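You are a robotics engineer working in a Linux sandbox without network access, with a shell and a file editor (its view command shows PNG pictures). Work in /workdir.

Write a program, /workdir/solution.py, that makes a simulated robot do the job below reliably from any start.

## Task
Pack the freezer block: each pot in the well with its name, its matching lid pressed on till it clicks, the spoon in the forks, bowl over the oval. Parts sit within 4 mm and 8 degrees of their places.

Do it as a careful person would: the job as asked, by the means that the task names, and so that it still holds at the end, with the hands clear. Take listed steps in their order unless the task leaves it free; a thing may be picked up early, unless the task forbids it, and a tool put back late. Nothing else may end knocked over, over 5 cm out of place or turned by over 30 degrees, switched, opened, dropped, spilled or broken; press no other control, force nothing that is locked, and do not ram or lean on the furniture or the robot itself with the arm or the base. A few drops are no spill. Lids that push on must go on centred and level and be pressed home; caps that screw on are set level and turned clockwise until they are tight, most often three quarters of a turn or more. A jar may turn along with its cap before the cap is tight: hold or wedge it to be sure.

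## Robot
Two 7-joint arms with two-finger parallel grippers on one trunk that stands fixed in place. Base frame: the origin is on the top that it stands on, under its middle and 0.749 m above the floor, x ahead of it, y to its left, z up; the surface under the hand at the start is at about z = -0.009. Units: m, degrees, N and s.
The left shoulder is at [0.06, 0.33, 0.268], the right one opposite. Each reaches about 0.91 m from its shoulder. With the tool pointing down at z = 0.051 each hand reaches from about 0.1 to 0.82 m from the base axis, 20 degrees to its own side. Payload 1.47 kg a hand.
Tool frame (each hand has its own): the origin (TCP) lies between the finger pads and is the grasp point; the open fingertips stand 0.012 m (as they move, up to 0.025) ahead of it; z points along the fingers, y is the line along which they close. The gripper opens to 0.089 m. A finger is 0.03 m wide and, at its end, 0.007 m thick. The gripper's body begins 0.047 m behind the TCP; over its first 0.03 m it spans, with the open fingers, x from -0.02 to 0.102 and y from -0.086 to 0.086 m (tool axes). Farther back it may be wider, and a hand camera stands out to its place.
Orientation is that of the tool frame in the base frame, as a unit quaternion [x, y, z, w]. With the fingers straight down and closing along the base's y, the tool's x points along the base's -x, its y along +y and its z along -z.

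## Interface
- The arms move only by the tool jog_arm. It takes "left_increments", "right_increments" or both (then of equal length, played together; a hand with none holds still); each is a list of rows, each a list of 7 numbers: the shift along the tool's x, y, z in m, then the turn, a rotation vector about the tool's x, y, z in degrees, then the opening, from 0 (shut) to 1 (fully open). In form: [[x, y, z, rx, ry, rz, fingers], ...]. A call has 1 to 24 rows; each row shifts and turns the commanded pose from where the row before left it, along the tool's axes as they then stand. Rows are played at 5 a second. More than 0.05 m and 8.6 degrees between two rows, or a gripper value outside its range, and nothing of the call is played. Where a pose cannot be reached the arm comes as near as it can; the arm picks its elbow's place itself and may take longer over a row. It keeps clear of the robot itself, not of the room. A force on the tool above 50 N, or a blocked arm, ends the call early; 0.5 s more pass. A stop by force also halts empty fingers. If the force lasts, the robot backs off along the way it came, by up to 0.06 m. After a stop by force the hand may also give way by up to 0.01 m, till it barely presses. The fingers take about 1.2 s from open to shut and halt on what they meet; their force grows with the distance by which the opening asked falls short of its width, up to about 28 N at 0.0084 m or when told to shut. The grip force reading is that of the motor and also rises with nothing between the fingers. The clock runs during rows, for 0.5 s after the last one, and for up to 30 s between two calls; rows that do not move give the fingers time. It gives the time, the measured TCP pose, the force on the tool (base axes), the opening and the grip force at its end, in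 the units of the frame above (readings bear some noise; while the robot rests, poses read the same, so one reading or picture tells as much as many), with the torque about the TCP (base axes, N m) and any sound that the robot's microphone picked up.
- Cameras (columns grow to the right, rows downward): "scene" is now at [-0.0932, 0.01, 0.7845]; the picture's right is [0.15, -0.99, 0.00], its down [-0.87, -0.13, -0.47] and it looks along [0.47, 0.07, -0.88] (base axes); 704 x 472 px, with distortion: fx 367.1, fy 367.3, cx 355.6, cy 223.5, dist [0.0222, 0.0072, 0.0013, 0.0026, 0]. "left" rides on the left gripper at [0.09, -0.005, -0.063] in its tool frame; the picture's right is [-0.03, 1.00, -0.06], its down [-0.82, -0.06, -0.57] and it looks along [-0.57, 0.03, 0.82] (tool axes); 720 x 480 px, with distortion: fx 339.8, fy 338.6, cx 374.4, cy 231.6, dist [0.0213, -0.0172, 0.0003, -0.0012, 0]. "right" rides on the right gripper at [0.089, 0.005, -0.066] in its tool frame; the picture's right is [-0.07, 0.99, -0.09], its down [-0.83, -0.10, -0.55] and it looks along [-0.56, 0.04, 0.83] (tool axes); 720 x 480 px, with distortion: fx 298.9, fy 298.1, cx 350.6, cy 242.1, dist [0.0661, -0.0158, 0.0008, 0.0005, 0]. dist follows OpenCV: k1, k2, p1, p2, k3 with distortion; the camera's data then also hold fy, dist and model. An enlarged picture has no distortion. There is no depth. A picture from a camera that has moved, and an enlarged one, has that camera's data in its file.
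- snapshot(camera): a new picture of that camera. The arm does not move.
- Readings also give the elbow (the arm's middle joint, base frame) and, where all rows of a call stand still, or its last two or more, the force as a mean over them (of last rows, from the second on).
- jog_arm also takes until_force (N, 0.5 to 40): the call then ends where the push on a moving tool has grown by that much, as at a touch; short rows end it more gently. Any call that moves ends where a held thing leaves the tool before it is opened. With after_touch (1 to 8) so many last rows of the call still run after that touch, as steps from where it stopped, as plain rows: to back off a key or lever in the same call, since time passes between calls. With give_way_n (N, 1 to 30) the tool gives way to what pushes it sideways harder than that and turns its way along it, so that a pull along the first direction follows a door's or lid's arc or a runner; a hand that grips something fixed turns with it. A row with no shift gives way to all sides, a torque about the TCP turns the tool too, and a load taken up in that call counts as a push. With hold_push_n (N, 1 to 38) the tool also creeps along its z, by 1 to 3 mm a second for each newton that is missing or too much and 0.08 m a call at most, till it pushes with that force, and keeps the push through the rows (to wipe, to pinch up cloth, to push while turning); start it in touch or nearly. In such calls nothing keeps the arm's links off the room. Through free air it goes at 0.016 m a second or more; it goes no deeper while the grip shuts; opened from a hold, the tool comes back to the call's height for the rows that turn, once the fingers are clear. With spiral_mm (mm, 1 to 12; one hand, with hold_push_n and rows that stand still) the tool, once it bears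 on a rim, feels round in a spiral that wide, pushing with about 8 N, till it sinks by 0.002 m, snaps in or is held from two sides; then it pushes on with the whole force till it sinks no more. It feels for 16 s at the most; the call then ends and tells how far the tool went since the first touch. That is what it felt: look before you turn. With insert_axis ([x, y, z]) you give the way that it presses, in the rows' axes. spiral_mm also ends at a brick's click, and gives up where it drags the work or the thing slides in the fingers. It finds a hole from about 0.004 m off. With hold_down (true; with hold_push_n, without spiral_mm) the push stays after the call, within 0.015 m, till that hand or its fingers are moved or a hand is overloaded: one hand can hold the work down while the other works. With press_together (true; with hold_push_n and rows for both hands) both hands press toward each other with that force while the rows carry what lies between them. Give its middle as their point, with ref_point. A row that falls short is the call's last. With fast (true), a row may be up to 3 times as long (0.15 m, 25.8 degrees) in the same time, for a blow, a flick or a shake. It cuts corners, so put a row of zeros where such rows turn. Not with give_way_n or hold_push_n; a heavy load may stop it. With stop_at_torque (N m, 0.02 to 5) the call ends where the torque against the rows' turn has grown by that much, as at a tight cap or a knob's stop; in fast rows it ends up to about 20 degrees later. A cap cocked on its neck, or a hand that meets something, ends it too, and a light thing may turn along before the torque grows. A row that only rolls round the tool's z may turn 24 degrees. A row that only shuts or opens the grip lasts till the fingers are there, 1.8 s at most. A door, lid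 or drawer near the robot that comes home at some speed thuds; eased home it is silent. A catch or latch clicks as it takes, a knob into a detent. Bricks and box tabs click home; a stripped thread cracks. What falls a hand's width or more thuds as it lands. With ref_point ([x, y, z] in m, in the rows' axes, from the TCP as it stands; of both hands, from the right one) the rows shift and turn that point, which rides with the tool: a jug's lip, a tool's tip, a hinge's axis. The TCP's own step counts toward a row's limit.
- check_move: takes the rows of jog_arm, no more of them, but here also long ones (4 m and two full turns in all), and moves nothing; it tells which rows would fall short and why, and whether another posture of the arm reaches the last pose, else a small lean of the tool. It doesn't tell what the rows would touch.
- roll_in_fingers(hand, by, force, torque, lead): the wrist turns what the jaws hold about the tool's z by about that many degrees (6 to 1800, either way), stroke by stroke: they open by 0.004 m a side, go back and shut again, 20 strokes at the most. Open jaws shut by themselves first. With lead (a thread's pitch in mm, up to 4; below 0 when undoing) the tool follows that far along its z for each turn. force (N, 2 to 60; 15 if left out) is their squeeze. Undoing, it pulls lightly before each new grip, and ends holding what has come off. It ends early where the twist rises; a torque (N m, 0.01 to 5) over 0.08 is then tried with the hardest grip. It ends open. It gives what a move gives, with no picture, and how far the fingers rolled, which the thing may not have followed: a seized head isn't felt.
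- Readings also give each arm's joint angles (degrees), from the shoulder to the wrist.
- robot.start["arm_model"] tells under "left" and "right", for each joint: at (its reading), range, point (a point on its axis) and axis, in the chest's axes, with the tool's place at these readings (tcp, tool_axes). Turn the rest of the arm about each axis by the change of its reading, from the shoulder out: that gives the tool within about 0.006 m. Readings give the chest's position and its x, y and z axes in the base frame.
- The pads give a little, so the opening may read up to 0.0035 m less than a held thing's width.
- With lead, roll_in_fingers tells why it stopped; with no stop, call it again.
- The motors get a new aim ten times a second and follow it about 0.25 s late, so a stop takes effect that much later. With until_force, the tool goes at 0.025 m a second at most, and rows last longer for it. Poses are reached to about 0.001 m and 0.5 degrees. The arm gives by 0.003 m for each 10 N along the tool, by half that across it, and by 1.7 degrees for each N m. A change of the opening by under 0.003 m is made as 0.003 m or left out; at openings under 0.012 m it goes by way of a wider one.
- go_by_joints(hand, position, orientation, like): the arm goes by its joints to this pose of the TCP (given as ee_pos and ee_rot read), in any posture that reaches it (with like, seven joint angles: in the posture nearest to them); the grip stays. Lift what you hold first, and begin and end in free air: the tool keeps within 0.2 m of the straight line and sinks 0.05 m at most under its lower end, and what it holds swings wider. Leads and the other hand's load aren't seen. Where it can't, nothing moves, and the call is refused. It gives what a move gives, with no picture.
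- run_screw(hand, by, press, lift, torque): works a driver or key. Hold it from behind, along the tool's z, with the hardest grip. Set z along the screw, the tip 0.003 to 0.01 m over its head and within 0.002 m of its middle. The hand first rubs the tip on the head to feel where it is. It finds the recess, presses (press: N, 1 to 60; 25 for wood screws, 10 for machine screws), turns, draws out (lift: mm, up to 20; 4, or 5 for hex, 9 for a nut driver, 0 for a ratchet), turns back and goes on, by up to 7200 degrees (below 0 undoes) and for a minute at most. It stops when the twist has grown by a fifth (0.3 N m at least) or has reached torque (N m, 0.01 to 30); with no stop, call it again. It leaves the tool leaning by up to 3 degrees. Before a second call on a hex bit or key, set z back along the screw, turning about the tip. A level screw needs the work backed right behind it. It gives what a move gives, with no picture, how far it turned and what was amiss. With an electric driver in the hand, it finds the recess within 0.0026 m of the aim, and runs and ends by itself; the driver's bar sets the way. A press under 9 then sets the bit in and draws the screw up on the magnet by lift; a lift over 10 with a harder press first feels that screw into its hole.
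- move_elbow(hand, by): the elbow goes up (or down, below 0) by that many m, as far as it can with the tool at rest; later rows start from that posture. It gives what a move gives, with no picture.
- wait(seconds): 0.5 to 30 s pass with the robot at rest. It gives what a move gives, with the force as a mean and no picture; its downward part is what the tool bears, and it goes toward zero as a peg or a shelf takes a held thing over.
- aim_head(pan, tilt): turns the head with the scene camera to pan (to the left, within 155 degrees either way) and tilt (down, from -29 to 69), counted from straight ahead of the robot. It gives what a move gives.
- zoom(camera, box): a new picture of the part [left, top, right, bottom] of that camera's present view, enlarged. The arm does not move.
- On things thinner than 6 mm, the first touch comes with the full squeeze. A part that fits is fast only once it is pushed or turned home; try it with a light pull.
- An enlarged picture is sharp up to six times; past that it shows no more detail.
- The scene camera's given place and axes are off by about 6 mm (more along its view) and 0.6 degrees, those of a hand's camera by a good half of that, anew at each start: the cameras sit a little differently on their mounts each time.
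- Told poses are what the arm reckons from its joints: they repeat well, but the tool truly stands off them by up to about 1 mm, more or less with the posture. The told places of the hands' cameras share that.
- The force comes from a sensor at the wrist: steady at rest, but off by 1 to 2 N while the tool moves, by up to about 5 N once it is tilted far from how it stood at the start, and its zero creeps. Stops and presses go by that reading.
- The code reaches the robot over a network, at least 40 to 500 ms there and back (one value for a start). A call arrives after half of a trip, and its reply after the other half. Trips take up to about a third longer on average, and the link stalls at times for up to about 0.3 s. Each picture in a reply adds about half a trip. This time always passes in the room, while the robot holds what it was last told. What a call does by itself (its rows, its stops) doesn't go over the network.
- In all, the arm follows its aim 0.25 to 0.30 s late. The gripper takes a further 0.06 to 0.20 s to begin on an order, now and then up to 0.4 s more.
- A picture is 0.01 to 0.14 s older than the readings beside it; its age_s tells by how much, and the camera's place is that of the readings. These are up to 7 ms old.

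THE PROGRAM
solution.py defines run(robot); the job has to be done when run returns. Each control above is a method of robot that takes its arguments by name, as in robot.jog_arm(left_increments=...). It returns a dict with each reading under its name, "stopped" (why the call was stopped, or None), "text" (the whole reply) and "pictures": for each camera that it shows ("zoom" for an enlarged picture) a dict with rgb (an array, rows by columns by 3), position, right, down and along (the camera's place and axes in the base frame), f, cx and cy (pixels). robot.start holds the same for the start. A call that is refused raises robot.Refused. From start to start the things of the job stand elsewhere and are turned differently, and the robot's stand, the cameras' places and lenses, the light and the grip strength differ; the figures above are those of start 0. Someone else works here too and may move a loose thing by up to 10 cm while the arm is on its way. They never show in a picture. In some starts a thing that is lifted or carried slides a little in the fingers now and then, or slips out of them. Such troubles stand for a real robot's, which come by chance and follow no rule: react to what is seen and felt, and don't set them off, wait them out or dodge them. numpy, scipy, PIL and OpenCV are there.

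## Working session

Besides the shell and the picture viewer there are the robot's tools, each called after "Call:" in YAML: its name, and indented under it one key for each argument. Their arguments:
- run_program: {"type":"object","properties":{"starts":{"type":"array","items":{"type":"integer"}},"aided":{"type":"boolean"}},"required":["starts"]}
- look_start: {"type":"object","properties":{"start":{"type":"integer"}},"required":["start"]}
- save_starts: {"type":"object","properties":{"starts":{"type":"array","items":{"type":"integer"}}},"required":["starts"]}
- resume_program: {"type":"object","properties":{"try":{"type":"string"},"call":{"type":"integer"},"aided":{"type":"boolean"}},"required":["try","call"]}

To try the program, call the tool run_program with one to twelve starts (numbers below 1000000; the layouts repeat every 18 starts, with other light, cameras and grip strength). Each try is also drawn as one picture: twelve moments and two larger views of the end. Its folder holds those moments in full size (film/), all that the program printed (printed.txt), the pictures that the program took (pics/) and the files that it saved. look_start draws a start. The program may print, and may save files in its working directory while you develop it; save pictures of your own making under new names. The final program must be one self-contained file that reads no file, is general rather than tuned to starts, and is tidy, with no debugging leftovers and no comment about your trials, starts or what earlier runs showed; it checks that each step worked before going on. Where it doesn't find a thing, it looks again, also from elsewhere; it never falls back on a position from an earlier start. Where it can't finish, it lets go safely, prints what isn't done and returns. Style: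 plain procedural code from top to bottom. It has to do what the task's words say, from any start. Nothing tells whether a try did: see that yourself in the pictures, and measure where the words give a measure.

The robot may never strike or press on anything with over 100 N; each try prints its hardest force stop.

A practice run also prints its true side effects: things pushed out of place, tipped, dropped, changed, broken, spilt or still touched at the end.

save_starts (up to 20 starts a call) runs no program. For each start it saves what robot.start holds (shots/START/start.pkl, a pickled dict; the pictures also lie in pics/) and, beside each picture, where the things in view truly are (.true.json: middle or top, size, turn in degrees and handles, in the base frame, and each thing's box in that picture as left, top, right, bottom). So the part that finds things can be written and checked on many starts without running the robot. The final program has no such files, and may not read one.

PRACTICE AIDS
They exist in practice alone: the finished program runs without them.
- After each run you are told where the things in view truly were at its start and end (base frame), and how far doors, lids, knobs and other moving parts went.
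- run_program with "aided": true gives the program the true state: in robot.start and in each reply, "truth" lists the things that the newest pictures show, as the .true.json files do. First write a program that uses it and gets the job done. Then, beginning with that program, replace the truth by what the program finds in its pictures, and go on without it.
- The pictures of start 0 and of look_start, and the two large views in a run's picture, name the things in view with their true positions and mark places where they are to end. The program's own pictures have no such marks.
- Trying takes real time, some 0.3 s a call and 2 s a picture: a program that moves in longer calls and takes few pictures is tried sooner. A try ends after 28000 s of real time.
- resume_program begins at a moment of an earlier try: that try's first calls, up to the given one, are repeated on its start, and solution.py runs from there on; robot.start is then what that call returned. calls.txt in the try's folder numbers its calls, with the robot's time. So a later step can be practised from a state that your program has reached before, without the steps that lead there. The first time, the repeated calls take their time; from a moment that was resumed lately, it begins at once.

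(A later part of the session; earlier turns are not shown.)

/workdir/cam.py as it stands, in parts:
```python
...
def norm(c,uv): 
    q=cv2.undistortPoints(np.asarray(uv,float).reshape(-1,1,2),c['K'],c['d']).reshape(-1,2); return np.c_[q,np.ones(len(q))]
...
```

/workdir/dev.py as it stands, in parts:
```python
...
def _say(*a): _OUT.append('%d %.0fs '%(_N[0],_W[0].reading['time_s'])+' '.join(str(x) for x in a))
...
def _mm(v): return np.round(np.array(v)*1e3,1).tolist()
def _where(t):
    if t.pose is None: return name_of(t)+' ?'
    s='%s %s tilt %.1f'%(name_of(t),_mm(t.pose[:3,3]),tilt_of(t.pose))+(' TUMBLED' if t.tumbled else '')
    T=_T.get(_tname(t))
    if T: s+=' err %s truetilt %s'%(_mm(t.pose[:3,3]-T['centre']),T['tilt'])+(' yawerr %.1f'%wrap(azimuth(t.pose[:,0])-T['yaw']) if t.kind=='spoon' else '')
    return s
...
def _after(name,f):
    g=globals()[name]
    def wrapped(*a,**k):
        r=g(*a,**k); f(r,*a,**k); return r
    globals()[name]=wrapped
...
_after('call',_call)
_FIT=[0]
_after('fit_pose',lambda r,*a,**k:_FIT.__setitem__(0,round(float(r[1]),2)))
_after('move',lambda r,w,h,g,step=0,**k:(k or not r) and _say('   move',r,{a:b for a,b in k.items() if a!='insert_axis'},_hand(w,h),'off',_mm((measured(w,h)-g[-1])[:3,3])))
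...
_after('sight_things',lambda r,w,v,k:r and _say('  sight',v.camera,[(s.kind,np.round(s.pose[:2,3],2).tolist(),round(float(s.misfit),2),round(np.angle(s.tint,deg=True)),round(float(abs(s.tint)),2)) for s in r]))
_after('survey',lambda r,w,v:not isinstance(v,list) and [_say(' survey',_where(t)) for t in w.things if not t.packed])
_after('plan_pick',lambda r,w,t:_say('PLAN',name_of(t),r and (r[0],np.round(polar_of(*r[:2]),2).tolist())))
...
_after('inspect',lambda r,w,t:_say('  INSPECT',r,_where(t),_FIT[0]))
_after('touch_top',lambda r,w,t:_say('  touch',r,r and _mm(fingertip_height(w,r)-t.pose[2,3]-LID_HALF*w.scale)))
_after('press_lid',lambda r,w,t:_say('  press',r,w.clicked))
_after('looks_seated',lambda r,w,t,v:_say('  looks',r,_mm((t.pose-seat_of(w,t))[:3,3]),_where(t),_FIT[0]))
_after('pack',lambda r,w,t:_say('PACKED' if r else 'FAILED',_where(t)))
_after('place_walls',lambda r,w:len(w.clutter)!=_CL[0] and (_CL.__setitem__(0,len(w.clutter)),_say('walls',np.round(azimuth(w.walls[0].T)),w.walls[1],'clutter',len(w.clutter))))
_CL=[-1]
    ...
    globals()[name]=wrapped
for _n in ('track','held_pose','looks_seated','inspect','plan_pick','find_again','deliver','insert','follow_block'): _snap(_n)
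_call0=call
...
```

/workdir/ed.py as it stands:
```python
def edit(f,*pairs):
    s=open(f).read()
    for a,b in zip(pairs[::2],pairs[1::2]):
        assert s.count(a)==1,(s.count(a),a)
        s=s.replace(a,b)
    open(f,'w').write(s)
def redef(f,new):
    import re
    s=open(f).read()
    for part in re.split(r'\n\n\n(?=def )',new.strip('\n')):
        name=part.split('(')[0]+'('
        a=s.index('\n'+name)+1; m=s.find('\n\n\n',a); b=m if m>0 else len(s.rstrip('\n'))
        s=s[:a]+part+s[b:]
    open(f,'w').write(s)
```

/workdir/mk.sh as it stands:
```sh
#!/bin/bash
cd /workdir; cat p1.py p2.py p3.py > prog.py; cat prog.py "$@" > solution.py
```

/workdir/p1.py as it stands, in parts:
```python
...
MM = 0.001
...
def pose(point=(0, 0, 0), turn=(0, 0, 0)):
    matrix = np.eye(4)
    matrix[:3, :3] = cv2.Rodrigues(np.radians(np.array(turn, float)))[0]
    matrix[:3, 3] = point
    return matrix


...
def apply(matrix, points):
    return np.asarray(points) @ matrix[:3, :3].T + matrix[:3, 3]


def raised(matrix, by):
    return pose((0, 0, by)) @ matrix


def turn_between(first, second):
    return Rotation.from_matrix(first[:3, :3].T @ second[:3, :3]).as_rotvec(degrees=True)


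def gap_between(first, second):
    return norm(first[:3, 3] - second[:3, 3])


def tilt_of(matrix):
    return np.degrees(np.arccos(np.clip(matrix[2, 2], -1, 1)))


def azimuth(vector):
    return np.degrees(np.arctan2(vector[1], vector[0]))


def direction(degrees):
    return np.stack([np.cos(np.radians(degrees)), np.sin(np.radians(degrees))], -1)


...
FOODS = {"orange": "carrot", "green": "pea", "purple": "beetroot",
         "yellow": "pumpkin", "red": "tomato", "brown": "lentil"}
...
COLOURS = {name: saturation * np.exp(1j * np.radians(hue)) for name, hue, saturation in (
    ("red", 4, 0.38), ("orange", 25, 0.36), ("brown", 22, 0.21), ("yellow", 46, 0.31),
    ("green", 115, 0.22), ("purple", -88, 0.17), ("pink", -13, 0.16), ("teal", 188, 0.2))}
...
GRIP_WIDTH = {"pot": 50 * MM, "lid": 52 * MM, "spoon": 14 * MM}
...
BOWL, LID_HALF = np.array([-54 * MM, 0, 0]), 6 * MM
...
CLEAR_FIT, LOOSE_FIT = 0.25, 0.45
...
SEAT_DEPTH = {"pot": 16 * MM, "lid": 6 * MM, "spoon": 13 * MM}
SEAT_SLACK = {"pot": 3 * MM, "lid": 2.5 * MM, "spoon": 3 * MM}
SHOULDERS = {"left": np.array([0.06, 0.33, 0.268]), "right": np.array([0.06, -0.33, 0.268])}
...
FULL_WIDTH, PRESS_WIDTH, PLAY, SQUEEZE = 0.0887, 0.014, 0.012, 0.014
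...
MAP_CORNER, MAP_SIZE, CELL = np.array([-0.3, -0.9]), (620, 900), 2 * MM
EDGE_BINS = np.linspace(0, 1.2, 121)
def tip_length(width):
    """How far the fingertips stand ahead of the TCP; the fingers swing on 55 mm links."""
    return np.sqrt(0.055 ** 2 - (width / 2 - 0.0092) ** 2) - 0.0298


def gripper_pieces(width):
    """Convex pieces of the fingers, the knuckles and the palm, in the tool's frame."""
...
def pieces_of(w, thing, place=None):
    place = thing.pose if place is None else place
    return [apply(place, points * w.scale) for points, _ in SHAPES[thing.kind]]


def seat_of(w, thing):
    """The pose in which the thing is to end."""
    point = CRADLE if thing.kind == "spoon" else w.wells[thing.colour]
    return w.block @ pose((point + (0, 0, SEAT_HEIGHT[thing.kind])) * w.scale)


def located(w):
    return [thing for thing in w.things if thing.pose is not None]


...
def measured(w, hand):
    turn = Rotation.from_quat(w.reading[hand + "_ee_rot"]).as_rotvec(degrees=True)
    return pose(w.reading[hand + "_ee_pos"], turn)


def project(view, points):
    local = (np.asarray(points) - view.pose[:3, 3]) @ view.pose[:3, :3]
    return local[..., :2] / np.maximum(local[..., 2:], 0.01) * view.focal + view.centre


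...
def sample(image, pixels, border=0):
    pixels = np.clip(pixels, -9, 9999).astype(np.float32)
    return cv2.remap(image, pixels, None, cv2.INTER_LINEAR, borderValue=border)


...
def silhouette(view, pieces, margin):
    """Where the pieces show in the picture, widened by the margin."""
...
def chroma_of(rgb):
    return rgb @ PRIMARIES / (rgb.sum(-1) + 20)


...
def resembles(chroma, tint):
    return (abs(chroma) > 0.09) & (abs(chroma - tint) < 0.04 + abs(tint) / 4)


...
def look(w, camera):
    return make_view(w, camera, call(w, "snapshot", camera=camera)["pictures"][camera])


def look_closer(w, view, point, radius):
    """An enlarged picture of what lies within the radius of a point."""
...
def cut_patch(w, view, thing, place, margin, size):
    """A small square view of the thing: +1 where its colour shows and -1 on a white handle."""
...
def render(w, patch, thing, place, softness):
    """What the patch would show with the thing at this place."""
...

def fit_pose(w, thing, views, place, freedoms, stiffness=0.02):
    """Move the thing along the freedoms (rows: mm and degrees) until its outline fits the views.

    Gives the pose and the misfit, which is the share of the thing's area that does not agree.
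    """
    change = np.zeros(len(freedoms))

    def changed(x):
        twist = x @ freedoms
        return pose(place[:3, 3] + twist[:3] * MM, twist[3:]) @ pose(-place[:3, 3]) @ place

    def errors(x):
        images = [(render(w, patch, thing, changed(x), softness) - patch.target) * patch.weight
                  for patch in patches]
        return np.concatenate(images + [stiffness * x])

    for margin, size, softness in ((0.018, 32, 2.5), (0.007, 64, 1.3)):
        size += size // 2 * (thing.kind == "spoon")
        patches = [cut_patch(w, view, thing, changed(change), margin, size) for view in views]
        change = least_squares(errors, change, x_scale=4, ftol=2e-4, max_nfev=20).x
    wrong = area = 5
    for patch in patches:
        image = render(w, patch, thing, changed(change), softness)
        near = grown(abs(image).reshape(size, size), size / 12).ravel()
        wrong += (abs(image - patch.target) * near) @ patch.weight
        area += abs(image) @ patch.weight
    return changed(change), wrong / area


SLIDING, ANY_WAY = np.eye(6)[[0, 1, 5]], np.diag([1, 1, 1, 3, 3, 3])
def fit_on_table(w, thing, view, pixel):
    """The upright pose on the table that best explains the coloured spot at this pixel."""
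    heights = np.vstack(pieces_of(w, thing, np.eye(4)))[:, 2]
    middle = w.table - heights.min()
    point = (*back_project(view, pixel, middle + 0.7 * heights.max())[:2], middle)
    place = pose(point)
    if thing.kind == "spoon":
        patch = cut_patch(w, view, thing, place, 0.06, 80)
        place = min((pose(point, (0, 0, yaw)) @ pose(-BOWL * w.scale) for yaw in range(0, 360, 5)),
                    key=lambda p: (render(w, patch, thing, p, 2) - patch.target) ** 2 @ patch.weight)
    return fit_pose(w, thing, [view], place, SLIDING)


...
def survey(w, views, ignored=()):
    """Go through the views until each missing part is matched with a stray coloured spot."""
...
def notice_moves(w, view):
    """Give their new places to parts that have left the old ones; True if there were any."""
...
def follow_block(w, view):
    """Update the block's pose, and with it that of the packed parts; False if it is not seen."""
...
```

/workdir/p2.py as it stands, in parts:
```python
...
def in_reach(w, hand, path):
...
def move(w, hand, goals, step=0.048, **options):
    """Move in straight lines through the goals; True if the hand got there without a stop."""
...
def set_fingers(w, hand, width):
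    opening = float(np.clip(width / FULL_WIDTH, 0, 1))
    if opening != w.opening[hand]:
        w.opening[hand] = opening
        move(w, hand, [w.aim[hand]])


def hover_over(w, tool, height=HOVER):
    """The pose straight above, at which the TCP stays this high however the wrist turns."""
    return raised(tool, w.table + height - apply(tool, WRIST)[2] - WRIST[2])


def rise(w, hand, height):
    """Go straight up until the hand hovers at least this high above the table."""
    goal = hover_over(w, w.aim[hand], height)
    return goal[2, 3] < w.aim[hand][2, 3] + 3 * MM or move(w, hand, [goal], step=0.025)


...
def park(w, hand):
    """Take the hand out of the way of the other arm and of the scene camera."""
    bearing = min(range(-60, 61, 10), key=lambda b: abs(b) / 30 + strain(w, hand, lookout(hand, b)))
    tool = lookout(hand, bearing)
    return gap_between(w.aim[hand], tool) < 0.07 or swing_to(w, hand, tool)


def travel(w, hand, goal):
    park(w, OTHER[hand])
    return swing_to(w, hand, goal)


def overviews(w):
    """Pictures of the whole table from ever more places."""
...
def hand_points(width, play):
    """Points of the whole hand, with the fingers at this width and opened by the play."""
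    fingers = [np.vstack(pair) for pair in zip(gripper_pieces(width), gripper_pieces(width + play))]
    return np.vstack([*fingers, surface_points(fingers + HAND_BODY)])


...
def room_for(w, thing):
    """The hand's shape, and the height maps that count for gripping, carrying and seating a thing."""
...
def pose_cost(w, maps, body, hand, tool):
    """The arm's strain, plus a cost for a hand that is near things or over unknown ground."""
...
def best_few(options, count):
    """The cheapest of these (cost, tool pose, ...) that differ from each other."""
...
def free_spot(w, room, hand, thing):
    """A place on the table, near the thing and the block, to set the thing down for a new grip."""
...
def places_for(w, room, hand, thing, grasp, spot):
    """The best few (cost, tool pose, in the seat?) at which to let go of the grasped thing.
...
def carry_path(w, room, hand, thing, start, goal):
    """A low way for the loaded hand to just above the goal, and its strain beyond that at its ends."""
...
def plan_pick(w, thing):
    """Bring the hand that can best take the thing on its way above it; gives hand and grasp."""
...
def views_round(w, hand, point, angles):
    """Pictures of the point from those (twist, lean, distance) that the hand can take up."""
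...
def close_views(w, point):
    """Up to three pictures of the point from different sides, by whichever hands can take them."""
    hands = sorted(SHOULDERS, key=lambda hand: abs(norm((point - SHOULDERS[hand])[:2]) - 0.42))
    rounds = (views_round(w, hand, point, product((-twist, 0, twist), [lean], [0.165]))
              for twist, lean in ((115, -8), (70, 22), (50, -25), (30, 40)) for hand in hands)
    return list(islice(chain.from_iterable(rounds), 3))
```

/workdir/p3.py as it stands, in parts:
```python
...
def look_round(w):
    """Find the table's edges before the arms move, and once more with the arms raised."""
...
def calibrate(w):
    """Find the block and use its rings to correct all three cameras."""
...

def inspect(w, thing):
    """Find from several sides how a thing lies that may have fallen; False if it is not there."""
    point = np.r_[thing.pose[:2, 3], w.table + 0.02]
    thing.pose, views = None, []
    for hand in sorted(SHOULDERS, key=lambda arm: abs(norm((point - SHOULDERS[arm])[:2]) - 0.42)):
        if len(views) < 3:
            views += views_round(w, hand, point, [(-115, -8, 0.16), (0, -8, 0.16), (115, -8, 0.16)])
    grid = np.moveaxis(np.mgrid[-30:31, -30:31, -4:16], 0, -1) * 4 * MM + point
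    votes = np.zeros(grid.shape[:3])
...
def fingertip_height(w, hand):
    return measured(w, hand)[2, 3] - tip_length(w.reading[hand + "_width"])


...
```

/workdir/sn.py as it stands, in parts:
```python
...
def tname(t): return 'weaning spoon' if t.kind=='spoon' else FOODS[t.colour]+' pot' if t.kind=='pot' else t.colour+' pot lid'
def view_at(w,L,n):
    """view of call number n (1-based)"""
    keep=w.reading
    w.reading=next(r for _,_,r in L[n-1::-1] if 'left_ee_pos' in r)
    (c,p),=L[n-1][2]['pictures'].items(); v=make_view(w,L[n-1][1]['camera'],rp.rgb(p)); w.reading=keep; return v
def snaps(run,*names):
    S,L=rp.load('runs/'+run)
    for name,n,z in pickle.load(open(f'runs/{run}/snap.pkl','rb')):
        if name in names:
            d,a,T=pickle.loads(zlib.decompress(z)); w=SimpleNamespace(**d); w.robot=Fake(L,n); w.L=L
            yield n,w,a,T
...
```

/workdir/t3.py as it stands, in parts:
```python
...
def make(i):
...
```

```bash
cd /workdir && cat > q.py <<'E'
from ed import *
s=open('p3.py').read(); a=s.index('def inspect(')
s=s[:a]+'''def densest_colour(w, thing, views, point):
    """The place near the point at which the views agree on the thing's colour, or None."""
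    grid = np.moveaxis(np.mgrid[-30:31, -30:31, -4:16], 0, -1) * 4 * MM + point
    votes = np.zeros(grid.shape[:3])
    others = [points for other in located(w) for points in pieces_of(w, other)]
    for view in views:
        known = 1 - np.maximum(view.hidden, silhouette(view, others, MM))
        score = np.float32(resembles(chroma_of(view.rgb), thing.tint) * (0.2 + 1.8 * known) - known)
        votes += sample(score, project(view, grid).reshape(len(grid), -1, 2)).reshape(votes.shape)
    votes = ndimage.gaussian_filter(votes.clip(0), 1.5) - (grid - point)[..., 2]
    found = votes.max() > 0.1 + 0.3 * len(views)
    return grid[np.unravel_index(votes.argmax(), votes.shape)] if found else None


def at_rest(w, thing, place):
    """The nearest pose in which the thing lies squarely on the table."""
    up = place[2, :3]
    square = up * ((0, 0, 1) if abs(up[2]) > 0.7 else (thing.kind != "spoon", 1, 0))
    place = place @ pose(turn=Rotation.align_vectors([up], [square + 1e-9])[0].as_rotvec(degrees=True))
    return raised(place, w.table - np.vstack(pieces_of(w, thing, place))[:, 2].min())


def inspect(w, thing):
    """Find from several sides how a thing lies that may have fallen; False if it is not there."""
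    point, thing.pose = np.r_[thing.pose[:2, 3], w.table + 0.02], None
    views = close_views(w, point)
    if norm(point - w.block[:3, 3]) < 0.17:
        any(follow_block(w, view) for view in views)
    middle = densest_colour(w, thing, views, point)
    if middle is None:
        return False
    if thing.kind == "spoon":
        guesses = [pose(middle, (0, 0, yaw)) @ pose(-BOWL * w.scale, (roll, 0, 0))
                   for yaw, roll in product(range(0, 360, 15), (0, 90, 180, 270))]
    else:
        turns = [(0, 0), (0, 180), *product(range(0, 360, 30), (30, 60, 90, 135))]
        guesses = [pose(middle, tilt * np.r_[direction(yaw), 0]) for yaw, tilt in turns
                   if thing.kind == "pot" or tilt <= 90]
    patches = [cut_patch(w, view, thing, pose(middle), 0.05, 64) for view in views]
    guesses.sort(key=lambda guess: sum(mismatch(w, patch, thing, guess) for patch in patches))
    free = [fit_pose(w, thing, views, guess, ANY_WAY) for guess in guesses[:6]]
    resting = [fit_pose(w, thing, views, place, SLIDING)
               for place in [seat_of(w, thing)] + [at_rest(w, thing, place) for place, _ in free]]
    fits = resting + [(place, 1.2 * misfit + 0.02) for place, misfit in free]
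    place, misfit = min(fits, key=lambda fit: fit[1] * (1 + tilt_of(fit[0]) / 2000))
    if misfit < LOOSE_FIT:
        thing.pose = place
    return misfit < LOOSE_FIT


def touch_top(w, lid, width):
    """Set the fingertips lightly on the middle of a lid; gives the hand and how proud it stands."""
    maps, body = room_for(w, lid).gripping, hand_points(width, 0)
    point = lid.pose[:3, 3] + (0, 0, LID_HALF * w.scale + tip_length(width))
    options = [(pose_cost(w, maps, body, hand, tool) + 3 * gap_between(tool, w.aim[hand])
                + norm(turn_between(tool, w.aim[hand])) / 40, tool, hand) for hand in SHOULDERS
               for tool in (tool_pose(point, heading) for heading in range(0, 360, 15))]
    for _, tool, hand in best_few(options, 8):
        above = raised(tool, 0.04)
        near = gap_between(above, w.aim[hand]) < 0.03 and norm(turn_between(tool, w.aim[hand])) < 45
        if (near or travel(w, hand, hover_over(w, tool))) and in_reach(w, hand, [above, tool]):
            move(w, hand, [above], 0.02)
            set_fingers(w, hand, width)
            move(w, hand, [raised(tool, 0.012)], 0.005, until_force=6)
            move(w, hand, [raised(tool, -0.014)], 0.0015, until_force=3)
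            return hand, measured(w, hand)[2, 3] - point[2]
    return None, np.inf


def find_again(w, thing):
    """Look for a thing that was moved or has fallen, first nearby and then all over the table."""
    found, ignored = thing.pose is not None and inspect(w, thing), []
    while not found and len(ignored) < 4:
        survey(w, overviews(w), ignored)
        if thing.pose is None:
            break
        ignored.append(SimpleNamespace(kind=thing.kind, pose=thing.pose))
        found = not thing.tumbled or inspect(w, thing)
    if found and thing.tumbled and thing.kind == "lid" and tilt_of(thing.pose) < 5 and not is_seated(w, thing):
        # A lid's outline is the same either way up, so feel for its hollow.
        hand, proud = touch_top(w, thing, 0.004)
        if proud < -3 * MM:
            thing.pose = thing.pose @ pose(turn=(180, 0, 0))
    thing.tumbled = thing.tumbled and not found
    return found


def track(w, hand, thing):
    """Update the thing's place from the hand's picture; gives its displacement, or None."""
    view = look(w, hand)
    if notice_moves(w, view):
        return None
    freedoms = SLIDING if thing.kind == "spoon" or abs(thing.pose[2, 2]) < 0.9 else SLIDING[:2]
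    place, misfit = fit_pose(w, thing, [view], thing.pose, freedoms)
    if misfit > LOOSE_FIT:
        thing.tumbled = True
        return None
    displacement, thing.pose = place @ inv(thing.pose), place
    return displacement


def holding(w, hand):
    return w.reading[hand + "_width"] > w.opening[hand] * FULL_WIDTH + 4 * MM


def pick(w, hand, thing, grasp):
    """Close in on the thing under the hand's camera and grip it."""
    width = GRIP_WIDTH[thing.kind] * w.scale
    w.opening[hand] = (width + PLAY) / FULL_WIDTH
    top = np.vstack(pieces_of(w, thing))[:, 2].max()
    above = top + 0.012 - apply(grasp, gripper_pieces(width)[0])[:, 2].min()
    for height, step, options in ((above + 0.02, 0.03, {}), (0, 0.005, {"until_force": 6})):
        displacement = track(w, hand, thing)
        if displacement is None or gap_between(displacement @ grasp, grasp) > 0.008:
            return False
        grasp = displacement @ grasp
        goals = [raised(grasp, max(height, above)), raised(grasp, height)]
        if not move(w, hand, goals, step, **options):
            if gap_between(measured(w, hand), grasp) > 3 * MM:
                thing.tumbled = True
                return False
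            move(w, hand, [raised(w.aim[hand], 4 * MM)])
    set_fingers(w, hand, width - SQUEEZE)
    thing.tumbled = not holding(w, hand) or abs(w.reading[hand + "_width"] - width) > 6 * MM
    return not thing.tumbled


def held_pose(w, hand, thing, held, view):
    """Where the thing sits in the fingers: it can slide between the pads and pivot about them."""
    tool = measured(w, hand)
    freedoms = np.vstack([np.c_[tool[:3, :3].T, np.zeros((3, 3))], np.r_[0, 0, 0, tool[:3, 1]]])
    place, misfit = fit_pose(w, thing, [view], tool @ held, freedoms, stiffness=0.3)
    thing.pose = place if misfit < LOOSE_FIT else tool @ held
    return inv(tool) @ thing.pose


def insert(w, hand, thing, held):
    """Lower the held thing into its seat; True once it is felt to bear at the right depth."""
    seat = seat_of(w, thing)
    if thing.kind != "spoon":
        seat = seat @ pose(turn=(0, 0, azimuth((inv(seat) @ thing.pose)[:, 0])))
    goal = seat @ inv(held)
    if not move(w, hand, [raised(goal, SEAT_DEPTH[thing.kind] * w.scale + 4 * MM)], 0.01, until_force=8):
        return False
    for feel_round in (False, True):
        if feel_round:
            down = (-goal[2, :3]).tolist()
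            move(w, hand, [w.aim[hand]] * 4, hold_push_n=10, spiral_mm=4, insert_axis=down)
        below = raised(w.aim[hand], goal[2, 3] - 5 * MM - w.aim[hand][2, 3])
        move(w, hand, [below], 0.002, until_force=9, give_way_n=2)
        if not holding(w, hand):
            return False
        if measured(w, hand)[2, 3] - goal[2, 3] < SEAT_SLACK[thing.kind]:
            thing.pose = seat
            return True
    return False


def seat_ready(w, thing):
    return thing.kind != "lid" or any(other.packed for other in w.things if other.colour == thing.colour)


def deliver(w, hand, thing, tries):
    """Try so often to put the held thing into its seat; failing that, set it down on the table."""
    held, tilted = inv(measured(w, hand)) @ thing.pose, tilt_of(thing.pose) > 8
    if tilted:
        held = held_pose(w, hand, thing, held, look(w, hand))
    notice_moves(w, look(w, "scene"))
    for attempt in range(tries + 2):
        thing.pose = w.aim[hand] @ held
        room, may_seat = room_for(w, thing), attempt < tries and seat_ready(w, thing)
        places = places_for(w, room, hand, thing, w.aim[hand], free_spot(w, room, hand, thing))
        for _, goal, in_seat in sorted(places, key=lambda place: place[0]):
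            path, cost = carry_path(w, room, hand, thing, w.aim[hand], goal)
            if cost < np.inf and (may_seat or not in_seat) and in_reach(w, hand, path + [goal]):
                break
        else:
            break
        arrived = move(w, hand, path, 0.03)
        thing.pose = measured(w, hand) @ held
        if not holding(w, hand):
            break
        view, planned = look(w, hand), seat_of(w, thing)
        held = held_pose(w, hand, thing, held, view)
        if not arrived or notice_moves(w, view):
            continue
        if not in_seat:
            move(w, hand, [raised(goal, -0.01)], 0.003, until_force=4)
            thing.pose = measured(w, hand) @ held
            thing.tumbled = tilted or not may_seat or tilt_of(thing.pose) > 8 or not holding(w, hand)
            thing.pose = at_rest(w, thing, thing.pose)
            return
        if follow_block(w, view) or follow_block(w, look(w, "scene")) or attempt:
            if gap_between(planned, seat_of(w, thing)) < 0.01 and insert(w, hand, thing, held):
                return
        if not holding(w, hand):
            break
    thing.tumbled = True
    set_down(w, hand)


def set_down(w, hand):
    if holding(w, hand):
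        move(w, hand, [raised(w.aim[hand], w.table - w.aim[hand][2, 3])], 0.005, until_force=4)


def let_go(w, hand):
    if holding(w, hand):
        set_fingers(w, hand, w.reading[hand + "_width"] + PLAY)
    rise(w, hand, 0.12)


def press_lid(w, lid):
    """Press a lid that lies level on its pot until it clicks; True if it is home."""
    for force in (35, 40):
        hand, proud = touch_top(w, lid, PRESS_WIDTH)
        if not -2.5 * MM < proud < 4 * MM:
            return False
        move(w, hand, [raised(w.aim[hand], -0.033)], 0.0015, until_force=force)
        if not lid.clicked:
            move(w, hand, [w.aim[hand]] * 10, hold_push_n=38)
        rise(w, hand, 0.12)
        if lid.clicked:
            return True
    return False


def is_seated(w, thing):
    offset = inv(seat_of(w, thing)) @ thing.pose
    turned = max(tilt_of(offset), abs(azimuth(offset[:, 0])) if thing.kind == "spoon" else 0)
    return norm(offset[:3, 3]) < 3 * MM and turned < 6


def looks_seated(w, thing, view):
    place, misfit = fit_pose(w, thing, [view], seat_of(w, thing), SLIDING, stiffness=0.1)
    return misfit < LOOSE_FIT and gap_between(place, seat_of(w, thing)) < 3 * MM


def pack(w, thing):
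    """Bring one part into its seat, finding and gripping it anew as often as that takes."""
    w.current, failed_presses = thing, 0
    for _ in range(14):
        if (thing.pose is None or thing.tumbled) and not find_again(w, thing):
            return False
        if is_seated(w, thing):
            thing.pose = seat_of(w, thing)
            if thing.kind != "lid" or press_lid(w, thing) or thing.clicked:
                return True
            failed_presses += 1
            if failed_presses == 1:
                thing.tumbled = True
                continue
        latched = thing.kind == "lid" and thing.clicked
        plan = seat_ready(w, thing) and not latched and w.blockages < 4 and plan_pick(w, thing)
        if not plan:
            return False
        hand, grasp = plan
        thing.tried.append(grasp)
        thing.held = pick(w, hand, thing, grasp)
        if thing.held:
            deliver(w, hand, thing, 0 if failed_presses > 1 else 3)
            thing.held, thing.tried, failed_presses = False, [], 0
        let_go(w, hand)
        if not thing.tumbled and is_seated(w, thing):
            view = look(w, hand)
            follow_block(w, view)
            thing.pose, thing.tumbled = seat_of(w, thing), not looks_seated(w, thing, view)
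    return False


def check_packed(w):
    """Look at the block with the hands clear; what no picture shows in its seat is not packed."""
    covered = [thing.colour for thing in w.things if thing.packed and thing.kind == "lid"]
    unseen = [thing for thing in w.things
              if thing.packed and not (thing.kind == "pot" and thing.colour in covered)]
    for view in overviews(w):
        view = look_closer(w, view, w.block[:3, 3], 0.17)
        if follow_block(w, view):
            unseen = [thing for thing in unseen if not looks_seated(w, thing, view)]
        if not unseen:
            break
    for thing in unseen:
        thing.packed, thing.tumbled = False, True


def pack_all(w):
    survey(w, overviews(w))
    order = sorted(w.things[:-1], key=lambda thing: (thing.kind == "lid", abs(w.wells[thing.colour][0])))
    for _ in range(3):
        for thing in order + w.things[-1:]:
            if not thing.packed and seat_ready(w, thing):
                thing.packed = pack(w, thing)
        check_packed(w)
        if all(thing.packed for thing in w.things):
            break


def name_of(thing):
    return "spoon" if thing.kind == "spoon" else f"{FOODS[thing.colour]} {thing.kind}"


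def run(robot):
    w = SimpleNamespace(robot=robot, reading=robot.start, current=None, blockages=0,
                        mount={camera: np.eye(4) for camera in ("scene", "left", "right")},
                        block=None, scale=1.0, table=0.0, bare=np.ones(MAP_SIZE, bool),
                        edge_counts=np.zeros((360, len(EDGE_BINS) - 1)))
    w.aim = {hand: measured(w, hand) for hand in SHOULDERS}
    w.opening = dict.fromkeys(SHOULDERS, 1.0)
    w.things = [SimpleNamespace(kind=kind, colour=colour, tint=COLOURS[colour], pose=None, tried=[],
                                tumbled=False, held=False, clicked=False, packed=False)
                for kind, colour in [*product(("pot", "lid"), FOODS), ("spoon", "pink")]]
    try:
        look_round(w)
        if any(calibrate(w) for _ in range(3)):
            pack_all(w)
        else:
            print("The freezer block was not found.")
    except robot.Refused as refusal:
        print("A call was refused:", refusal)
    for hand in SHOULDERS:
        set_down(w, hand)
        let_go(w, hand)
    for hand in SHOULDERS:
        park(w, hand)
    left = [name_of(thing) for thing in w.things if not thing.packed]
    print("Not done: " + ", ".join(left) if left else "The freezer block is packed.")
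'''
open('p3.py','w').write(s)
edit('dev.py',"_after('survey',lambda r,w,v:not isinstance(v,list) and [","_after('notice_moves',lambda r,w,v:r and _say('  MOVED',[_where(t) for t in located(w) if not t.packed and norm(t.pose[:2,3]-_P.get(name_of(t),0))>.02]))\n_P={}\n_nm=notice_moves\ndef notice_moves(w,v):\n    _P.update({name_of(t):t.pose[:2,3].copy() for t in located(w)}); return _nm(w,v)\n_after('check_packed',lambda r,w:_say('CHECK',[name_of(t) for t in w.things if not t.packed]))\n_after('survey',lambda r,w,*a:[",
"lambda r,w,t:_say('  touch',r,r and _mm(fingertip_height(w,r)-t.pose[2,3]-LID_HALF*w.scale))","lambda r,w,t,x:_say('  touch',x,r[0],_mm(r[1]))",
"r,w.clicked)","r,t.clicked)","_mm((t.pose-seat_of(w,t))[:3,3]),_where(t)","_mm((_FIT[1]-seat_of(w,t))[:3,3]),_where(t)",
"_FIT=[0]\n","_FIT=[0,0]\n_after('fit_pose',lambda r,*a,**k:_FIT.__setitem__(1,r[0]))\n",
"lambda r,w:len(w.clutter)!=_CL[0] and (_CL.__setitem__(0,len(w.clutter)),_say('walls',np.round(azimuth(w.walls[0].T)),w.walls[1],'clutter',len(w.clutter)))","lambda r,w:_say('walls',np.round(azimuth(w.walls[0].T)),w.walls[1])",
"'follow_block'): _snap","'follow_block','pack','check_packed'): _snap")
E
python3 q.py; ./mk.sh; cat > q.py <<'E'
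from t3 import *
prog.set_fingers=lambda *a:0; prog.look=lambda w,h:h[0]
for i in range(18):
    w,v=make(i); out=[]
    for t in located(w):
        P,t.pose=t.pose,None; out.append(len(close_views(w,np.r_[P[:2,3],w.table+.02]))); t.pose=P
    for t in w.things: t.pose=None
    w.bare[:]=True
    angles = [(-110, 0, 0.16), (-55, 25, 0.17), (0, -15, 0.2), (55, 25, 0.17), (110, 0, 0.16)]
    print(i,''.join(map(str,out)),[''.join(views_round(w,h,w.block[:3,3],angles)) for h in SHOULDERS])
E
python3 q.py
```

```text
0 3333333333333 ['lllll', 'rrrr']
1 3333333333333 ['lllll', 'rrrrr']
2 3333333333333 ['lllll', 'rrrrr']
3 3333333333333 ['lllll', 'rrrrr']
4 3333333333333 ['lllll', 'rrrrr']
5 333333333333 ['lllll', 'rrrrr']
6 3333333333333 ['lllll', 'rrrrr']
7 333333333333 ['lll', 'rrrrr']
8 333333333333 ['lllll', 'rrr']
9 33333333333 ['lll', 'rrrrr']
10 3333333333333 ['lllll', 'rrrrr']
11 3333333333333 ['lllll', 'rrrrr']
12 3333333333333 ['lllll', 'rrrrr']
13 333333333333 ['llll', 'rrrrr']
14 3333333333333 ['lllll', 'rrrrr']
15 333333333333 ['lllll', 'rrrrr']
16 333333333333 ['lllll', 'rrrrr']
17 3333333333333 ['lllll', 'rrrrr']
```

```bash
cd /workdir && cat > q.py <<'E'
from ed import *
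edit('p1.py','def fit_pose(','''def mismatch(w, patch, thing, place):
    return (render(w, patch, thing, place, 2) - patch.target) ** 2 @ patch.weight


def fit_pose(''','key=lambda p: (render(w, patch, thing, p, 2) - patch.target) ** 2 @ patch.weight)','key=lambda guess: mismatch(w, patch, thing, guess))')
edit('sn.py','w.L=L\n','w.L=L; w.current=None; w.blockages=0\n            for t in w.things: t.held=getattr(t,"held",t is getattr(w,"held",0))\n')
E
python3 q.py; ./mk.sh; cat > t6.py <<'E'
from sn import *
import sys,time
def cv(w,point):
    n=w.robot.n; V=[]
    while len(V)<3 and w.L[n][0]!='check_move' and w.L[n][1].get('camera')!='scene':
        n+=1
        if w.L[n-1][0]=='snapshot': V.append(view_at(w,w.L,n)); w.T.update({x['name']:x for x in w.L[n-1][2].get('truth',[])})
    return V
prog.close_views=cv
for run in sys.argv[1:]:
    for n,w,a,T in snaps(run,'inspect'):
        if run=='016_start13' and n>760: break
        t,=a; w.T=T; t0=time.time(); r=inspect(w,t); tt=T.get(tname(t))
        print(run,n,name_of(t),r,r and ((t.pose[:3,3]-(tt['centre'] if tt else 0))*1e3,round(tilt_of(t.pose)),bool(is_seated(w,t))),tt and tt['tilt'],round(time.time()-t0))
E
python3 t6.py 016_start0 > a.txt & python3 t6.py 016_start11 016_start13; wait; cat a.txt
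```

```text
016_start11 75 pea pot True (array([-0.53, -0.35,  0.77]), 0, True) 0 12
016_start11 125 tomato pot True (array([0.51, 0.3 , 0.77]), 0, True) 0 12
016_start11 243 lentil pot True (array([0.58, 0.2 , 0.77]), 0, True) 0 13
016_start11 271 lentil pot True (array([-0.09, -0.23,  0.77]), 0, True) 0 11
016_start11 481 spoon True (array([-0.61, -1.04,  0.76]), 0, False) 0 6
016_start11 492 spoon True (array([-0.73, -0.9 ,  0.76]), 0, False) 0 6
016_start11 503 spoon False False 0 0
016_start11 519 spoon False False 0 0
016_start11 537 spoon False False 0 0
016_start11 558 spoon False False 0 0
016_start11 602 spoon False False 0 0
016_start13 83 pea pot True (array([-0.65, -0.84, -0.17]), 0, True) 0 13
016_start13 185 beetroot pot True (array([-0.95, -0.31, -0.17]), 0, True) 0 15
016_start13 226 beetroot pot True (array([-1.43, -0.42,  1.46]), 5, True) 0 11
016_start13 704 spoon True (array([0.01, 0.56, 0.01]), 0, False) 0 19
016_start13 715 spoon True (array([-0.11,  0.77,  0.01]), 0, False) 0 21
016_start13 725 spoon True (array([-0.11,  0.64,  0.01]), 0, False) 0 20
016_start13 735 spoon True (array([-0.03,  0.78,  0.01]), 0, False) 0 9
016_start13 745 spoon True (array([0.01, 0.66, 0.01]), 0, False) 0 5
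016_start13 755 spoon True (array([0.04, 0.64, 0.01]), 0, False) 0 5
016_start0 76 pea pot True (array([0.22, 0.08, 0.05]), 0, True) 0 11
016_start0 105 pea pot True (array([0.49, 0.37, 0.05]), 0, True) 0 10
016_start0 137 pea pot True (array([-0.31,  0.04,  0.05]), 0, True) 0 10
016_start0 168 pea pot True (array([-0.04,  0.06,  0.05]), 0, True) 0 12
016_start0 219 tomato pot True (array([ 1.16, -0.42,  0.05]), 0, True) 0 14
016_start0 269 carrot pot True (array([ 0.58,  0.08, -0.06]), 0, False) 0 9
016_start0 298 carrot pot True (array([-0.75,  0.28,  0.05]), 0, True) 0 11
016_start0 331 carrot pot True (array([-0.45, -0.23,  0.05]), 0, True) 0 11
016_start0 381 beetroot pot True (array([-0.19,  0.58,  0.05]), 0, True) 0 11
016_start0 439 lentil pot True (array([-0.15,  0.18, -0.06]), 0, False) 0 8
016_start0 469 lentil pot True (array([ 0.16, -0.44,  0.05]), 0, True) 0 9
016_start0 523 tomato lid True (array([ 0.64,  0.28, -0.31]), 0, False) 0 5
016_start0 551 tomato lid True (array([ 0.9 , -0.37, -0.06]), 90, False) 90 8
016_start0 728 lentil lid True (array([ 0.57,  0.21, -0.31]), 0, False) 0 9
016_start0 759 lentil lid True (array([-0.18, -0.05, -0.31]), 0, False) 180 5
016_start0 787 lentil lid True (array([ 0.8 , -0.1 , -0.31]), 0, False) 180 8
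016_start0 815 lentil lid True (array([ 0.69, -0.22, -0.31]), 0, False) 180 9
016_start0 911 lentil lid True (array([ 0.55,  0.79, -0.31]), 0, False) 180 6
```

```bash
cd /workdir && sed -i 's/tilt_of(thing.pose) < 5 and not is_seated/tilt_of(thing.pose) < 8 and not is_seated/' p3.py && ./mk.sh dev.py && python3 -c "import solution" && python3 -m pyflakes prog.py 2>/dev/null
```

```text
(no output)
```

Call:
run_program:
  starts: [0,4,5,8,9,11]
  aided: true

```text
start 0: the program ran to its end; ended at 712 s after 389 calls; force stops 0; side effects: none; picture: runs/018_start0/film.png
truly, at the start (base frame, m): freezer block middle [0.314, 0.151, 0.01], turned -89.0 degrees; carrot pot middle [0.552, 0.25, 0.014], turned -111.0 degrees; pea pot middle [0.47, 0.12, 0.014], turned -115.0 degrees; beetroot pot middle [0.423, 0.397, 0.014], turned 172.0 degrees; pumpkin pot middle [0.085, 0.18, 0.014], turned 24.0 degrees; tomato pot middle [0.284, 0.523, 0.014], turned 6.0 degrees; lentil pot middle [0.606, 0.313, 0.014], turned 15.0 degrees; weaning spoon middle [0.262, -0.243, -0.002], turned 0.0 degrees; orange pot lid middle [0.112, 0.005, -0.003], turned -178.0 degrees; green pot lid middle [0.381, -0.1, -0.003], turned -21.0 degrees; purple pot lid middle [0.492, -0.196, -0.003], turned -132.0 degrees; yellow pot lid middle [0.25, -0.329, -0.003], turned -137.0 degrees; red pot lid middle [0.327, -0.356, -0.003], turned -17.0 degrees; brown pot lid middle [0.118, -0.186, -0.003], turned 172.0 degrees
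truly, at the end (base frame, m): freezer block middle [0.312, 0.151, 0.01], turned -90.0 degrees; carrot pot middle [0.376, 0.232, 0.022], turned -159.0 degrees; pea pot middle [0.376, 0.151, 0.022], turned -113.0 degrees; beetroot pot middle [0.376, 0.071, 0.022], turned 139.0 degrees; pumpkin pot middle [0.292, 0.233, 0.022], turned 54.0 degrees; tomato pot middle [0.292, 0.152, 0.022], turned -61.0 degrees; lentil pot middle [0.293, 0.069, 0.022], turned -36.0 degrees; weaning spoon middle [0.227, 0.151, 0.022], turned -89.0 degrees; orange pot lid middle [0.376, 0.232, 0.046], turned -117.0 degrees; green pot lid middle [0.376, 0.151, 0.046], turned -18.0 degrees; purple pot lid middle [0.376, 0.071, 0.046], turned -100.0 degrees; yellow pot lid middle [0.292, 0.233, 0.046], turned -76.0 degrees; red pot lid middle [0.292, 0.152, 0.046], turned 46.0 degrees; brown pot lid middle [0.293, 0.069, 0.046], turned -146.0 degrees
The freezer block is packed.
calls 378 cpu 52

start 4: the program ran to its end; ended at 1260 s after 991 calls; force stops 0; side effects: none; picture: runs/018_start4/film.png
truly, at the start (base frame, m): freezer block middle [0.219, 0.026, 0.012], turned -81.0 degrees; carrot pot middle [0.599, 0.12, 0.017], turned -132.0 degrees; pea pot middle [0.435, 0.384, 0.017], turned -1.0 degrees; beetroot pot middle [0.586, 0.275, 0.017], turned -36.0 degrees; pumpkin pot middle [0.231, 0.374, 0.017], turned -6.0 degrees; tomato pot middle [0.157, 0.249, 0.017], turned -44.0 degrees; lentil pot middle [0.306, 0.227, 0.017], turned 140.0 degrees; weaning spoon middle [0.321, -0.427, 0.0], turned -10.0 degrees; orange pot lid middle [0.487, -0.166, -0.001], turned -77.0 degrees; green pot lid middle [0.4, -0.172, -0.001], turned 141.0 degrees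; purple pot lid middle [0.389, 0.256, -0.001], turned 45.0 degrees; yellow pot lid middle [0.25, -0.285, -0.001], turned -166.0 degrees; red pot lid middle [0.595, 0.009, -0.001], turned 45.0 degrees; brown pot lid middle [0.395, -0.038, -0.001], turned 115.0 degrees; desk calendar middle [0.649, 0.578, 0.053], turned -61.0 degrees
truly, at the end (base frame, m): freezer block middle [0.218, 0.026, 0.012], turned -81.0 degrees; carrot pot middle [0.271, 0.123, 0.026], turned -157.0 degrees; pea pot middle [0.284, 0.037, 0.026], turned -62.0 degrees; beetroot pot middle [0.298, -0.049, 0.026], turned -94.0 degrees; pumpkin pot middle [0.184, 0.107, 0.026], turned -40.0 degrees; tomato pot middle [0.198, 0.023, 0.026], turned -54.0 degrees; lentil pot middle [0.21, -0.063, 0.026], turned 141.0 degrees; weaning spoon middle [0.296, -0.197, 0.0], turned -81.0 degrees; orange pot lid middle [0.271, 0.123, 0.051], turned -38.0 degrees; green pot lid middle [0.284, 0.037, 0.051], turned 169.0 degrees; purple pot lid middle [0.298, -0.049, 0.051], turned 10.0 degrees; yellow pot lid middle [0.184, 0.107, 0.051], turned -125.0 degrees; red pot lid middle [0.198, 0.023, 0.051], turned 71.0 degrees; brown pot lid middle [0.21, -0.063, 0.051], turned 97.0 degrees
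Not done: spoon
calls 991 cpu 96

start 5: the program ran to its end; ended at 502 s after 348 calls; force stops 0; side effects: none; picture: runs/018_start5/film.png
truly, at the start (base frame, m): freezer block middle [0.208, -0.091, 0.017], turned -110.0 degrees; carrot pot middle [0.138, 0.17, 0.021], turned 19.0 degrees; pea pot middle [0.446, 0.251, 0.021], turned 177.0 degrees; beetroot pot middle [0.422, -0.059, 0.021], turned -72.0 degrees; pumpkin pot middle [0.323, 0.085, 0.021], turned 171.0 degrees; tomato pot middle [0.551, 0.027, 0.021], turned -55.0 degrees; lentil pot middle [0.405, 0.057, 0.021], turned 167.0 degrees; weaning spoon middle [0.303, -0.505, 0.006], turned -78.0 degrees; orange pot lid middle [0.488, -0.33, 0.005], turned -44.0 degrees; purple pot lid middle [0.398, -0.512, 0.005], turned 99.0 degrees; yellow pot lid middle [0.433, -0.184, 0.005], turned -17.0 degrees; red pot lid middle [0.358, -0.316, 0.005], turned -32.0 degrees; brown pot lid middle [0.293, -0.379, 0.005], turned -126.0 degrees
truly, at the end (base frame, m): freezer block middle [0.209, -0.091, 0.017], turned -110.0 degrees; carrot pot middle [0.291, -0.039, 0.029], turned -12.0 degrees; pea pot middle [0.265, -0.111, 0.029], turned 127.0 degrees; beetroot pot middle [0.238, -0.182, 0.029], turned -91.0 degrees; pumpkin pot middle [0.218, -0.012, 0.029], turned -177.0 degrees; tomato pot middle [0.191, -0.083, 0.029], turned -77.0 degrees; lentil pot middle [0.165, -0.156, 0.029], turned 135.0 degrees; weaning spoon middle [0.134, -0.062, 0.029], turned -110.0 degrees; orange pot lid middle [0.291, -0.039, 0.051], turned 14.0 degrees; green pot lid middle [0.265, -0.111, 0.051], turned 20.0 degrees; purple pot lid middle [0.238, -0.182, 0.051], turned 166.0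 degrees; yellow pot lid middle [0.218, -0.012, 0.051], turned 6.0 degrees; red pot lid middle [0.191, -0.083, 0.051], turned -4.0 degrees; brown pot lid middle [0.165, -0.156, 0.051], turned -88.0 degrees
The freezer block is packed.
calls 347 cpu 42

start 8: the program ran to its end; ended at 861 s after 614 calls; force stops 0; side effects: none; picture: runs/018_start8/film.png
truly, at the start (base frame, m): freezer block middle [0.338, 0.263, 0.012], turned -82.0 degrees; pea pot middle [0.153, 0.255, 0.016], turned -19.0 degrees; beetroot pot middle [0.497, 0.378, 0.016], turned -85.0 degrees; pumpkin pot middle [0.357, 0.604, 0.016], turned 79.0 degrees; tomato pot middle [0.552, 0.264, 0.016], turned -104.0 degrees; lentil pot middle [0.549, 0.497, 0.016], turned 71.0 degrees; weaning spoon middle [0.506, -0.142, 0.0], turned 117.0 degrees; orange pot lid middle [0.172, -0.074, -0.002], turned -150.0 degrees; green pot lid middle [0.278, 0.009, -0.002], turned -158.0 degrees; purple pot lid middle [0.516, 0.072, -0.002], turned 172.0 degrees; yellow pot lid middle [0.103, 0.037, -0.002], turned 3.0 degrees; red pot lid middle [0.512, 0.208, -0.002], turned -36.0 degrees; brown pot lid middle [0.485, -0.001, -0.002], turned -39.0 degrees; desk calendar middle [0.629, 0.739, 0.056], turned -37.0 degrees
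truly, at the end (base frame, m): freezer block middle [0.339, 0.263, 0.012], turned -82.0 degrees; carrot pot middle [0.099, 0.507, 0.016], turned 79.0 degrees; pea pot middle [0.404, 0.272, 0.025], turned -54.0 degrees; beetroot pot middle [0.415, 0.188, 0.025], turned -135.0 degrees; pumpkin pot middle [0.307, 0.344, 0.025], turned 58.0 degrees; tomato pot middle [0.319, 0.26, 0.025], turned -107.0 degrees; lentil pot middle [0.329, 0.177, 0.025], turned 3.0 degrees; weaning spoon middle [0.251, 0.252, 0.025], turned -83.0 degrees; orange pot lid middle [0.389, 0.359, 0.024], turned -46.0 degrees; green pot lid middle [0.404, 0.272, 0.049], turned -139.0 degrees; purple pot lid middle [0.415, 0.188, 0.049], turned 161.0 degrees; yellow pot lid middle [0.307, 0.344, 0.049], turned 30.0 degrees; red pot lid middle [0.319, 0.26, 0.049], turned -60.0 degrees; brown pot lid middle [0.399, 0.349, 0.033], turned 10.0 degrees
Not done: carrot lid, lentil lid
calls 614 cpu 95

start 9: the program ran to its end; ended at 597 s after 336 calls; force stops 0; side effects: none; picture: runs/018_start9/film.png
truly, at the start (base frame, m): freezer block middle [0.356, -0.235, 0.015], turned -94.0 degrees; carrot pot middle [0.514, -0.211, 0.02], turned -156.0 degrees; pea pot middle [0.677, -0.074, 0.02], turned -108.0 degrees; beetroot pot middle [0.099, 0.07, 0.02], turned -159.0 degrees; pumpkin pot middle [0.161, -0.106, 0.02], turned 94.0 degrees; tomato pot middle [0.459, 0.017, 0.02], turned -168.0 degrees; lentil pot middle [0.355, 0.037, 0.02], turned 144.0 degrees; weaning spoon middle [0.485, -0.718, 0.002], turned 79.0 degrees; orange pot lid middle [0.39, -0.589, 0.001], turned -146.0 degrees; green pot lid middle [0.372, -0.416, 0.001], turned 51.0 degrees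; purple pot lid middle [0.174, -0.227, 0.001], turned 134.0 degrees; brown pot lid middle [0.517, -0.382, 0.001], turned -98.0 degrees
truly, at the end (base frame, m): freezer block middle [0.356, -0.234, 0.015], turned -94.0 degrees; carrot pot middle [0.43, -0.153, 0.028], turned -147.0 degrees; pea pot middle [0.424, -0.239, 0.028], turned -112.0 degrees; beetroot pot middle [0.418, -0.325, 0.028], turned 108.0 degrees; pumpkin pot middle [0.342, -0.146, 0.028], turned 106.0 degrees; tomato pot middle [0.335, -0.232, 0.028], turned 175.0 degrees; lentil pot middle [0.329, -0.319, 0.028], turned 91.0 degrees; weaning spoon middle [0.266, -0.227, 0.028], turned -94.0 degrees; orange pot lid middle [0.43, -0.153, 0.053], turned -64.0 degrees; green pot lid middle [0.424, -0.239, 0.053], turned 77.0 degrees; purple pot lid middle [0.418, -0.325, 0.053], turned 89.0 degrees; yellow pot lid middle [0.342, -0.146, 0.053], turned 103.0 degrees; red pot lid middle [0.335, -0.232, 0.053], turned 131.0 degrees; brown pot lid middle [0.329, -0.319, 0.053], turned -86.0 degrees
The freezer block is packed.
calls 336 cpu 43

start 11: the program ran to its end; ended at 596 s after 356 calls; force stops 0; side effects: none; picture: runs/018_start11/film.png
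truly, at the start (base frame, m): freezer block middle [0.387, 0.029, 0.015], turned 137.0 degrees; carrot pot middle [0.584, 0.248, 0.019], turned 177.0 degrees; pea pot middle [0.389, 0.482, 0.019], turned 129.0 degrees; beetroot pot middle [0.277, 0.432, 0.019], turned -48.0 degrees; pumpkin pot middle [0.551, 0.356, 0.019], turned 160.0 degrees; tomato pot middle [0.471, 0.198, 0.019], turned -38.0 degrees; lentil pot middle [0.54, 0.116, 0.019], turned 111.0 degrees; weaning spoon middle [-0.072, -0.12, 0.004], turned -15.0 degrees; orange pot lid middle [0.23, 0.19, 0.003], turned 33.0 degrees; green pot lid middle [0.237, -0.074, 0.003], turned 170.0 degrees; purple pot lid middle [0.09, 0.116, 0.003], turned -29.0 degrees; yellow pot lid middle [0.138, -0.028, 0.003], turned 90.0 degrees; red pot lid middle [0.365, -0.16, 0.003], turned 122.0 degrees; brown pot lid middle [0.281, -0.329, 0.003], turned -59.0 degrees
truly, at the end (base frame, m): freezer block middle [0.385, 0.028, 0.015], turned 138.0 degrees; carrot pot middle [0.402, -0.067, 0.027], turned 139.0 degrees; pea pot middle [0.346, -0.017, 0.027], turned 59.0 degrees; beetroot pot middle [0.289, 0.036, 0.027], turned -128.0 degrees; pumpkin pot middle [0.455, -0.011, 0.027], turned 122.0 degrees; tomato pot middle [0.399, 0.041, 0.027], turned -43.0 degrees; lentil pot middle [0.342, 0.094, 0.027], turned 106.0 degrees; weaning spoon middle [0.439, 0.088, 0.027], turned 138.0 degrees; orange pot lid middle [0.402, -0.067, 0.049], turned -21.0 degrees; green pot lid middle [0.346, -0.017, 0.049], turned -174.0 degrees; purple pot lid middle [0.289, 0.036, 0.049], turned -54.0 degrees; yellow pot lid middle [0.455, -0.011, 0.049], turned 123.0 degrees; red pot lid middle [0.399, 0.041, 0.049],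 turned 142.0 degrees; brown pot lid middle [0.342, 0.094, 0.049], turned 5.0 degrees
The freezer block is packed.
calls 356 cpu 47
```

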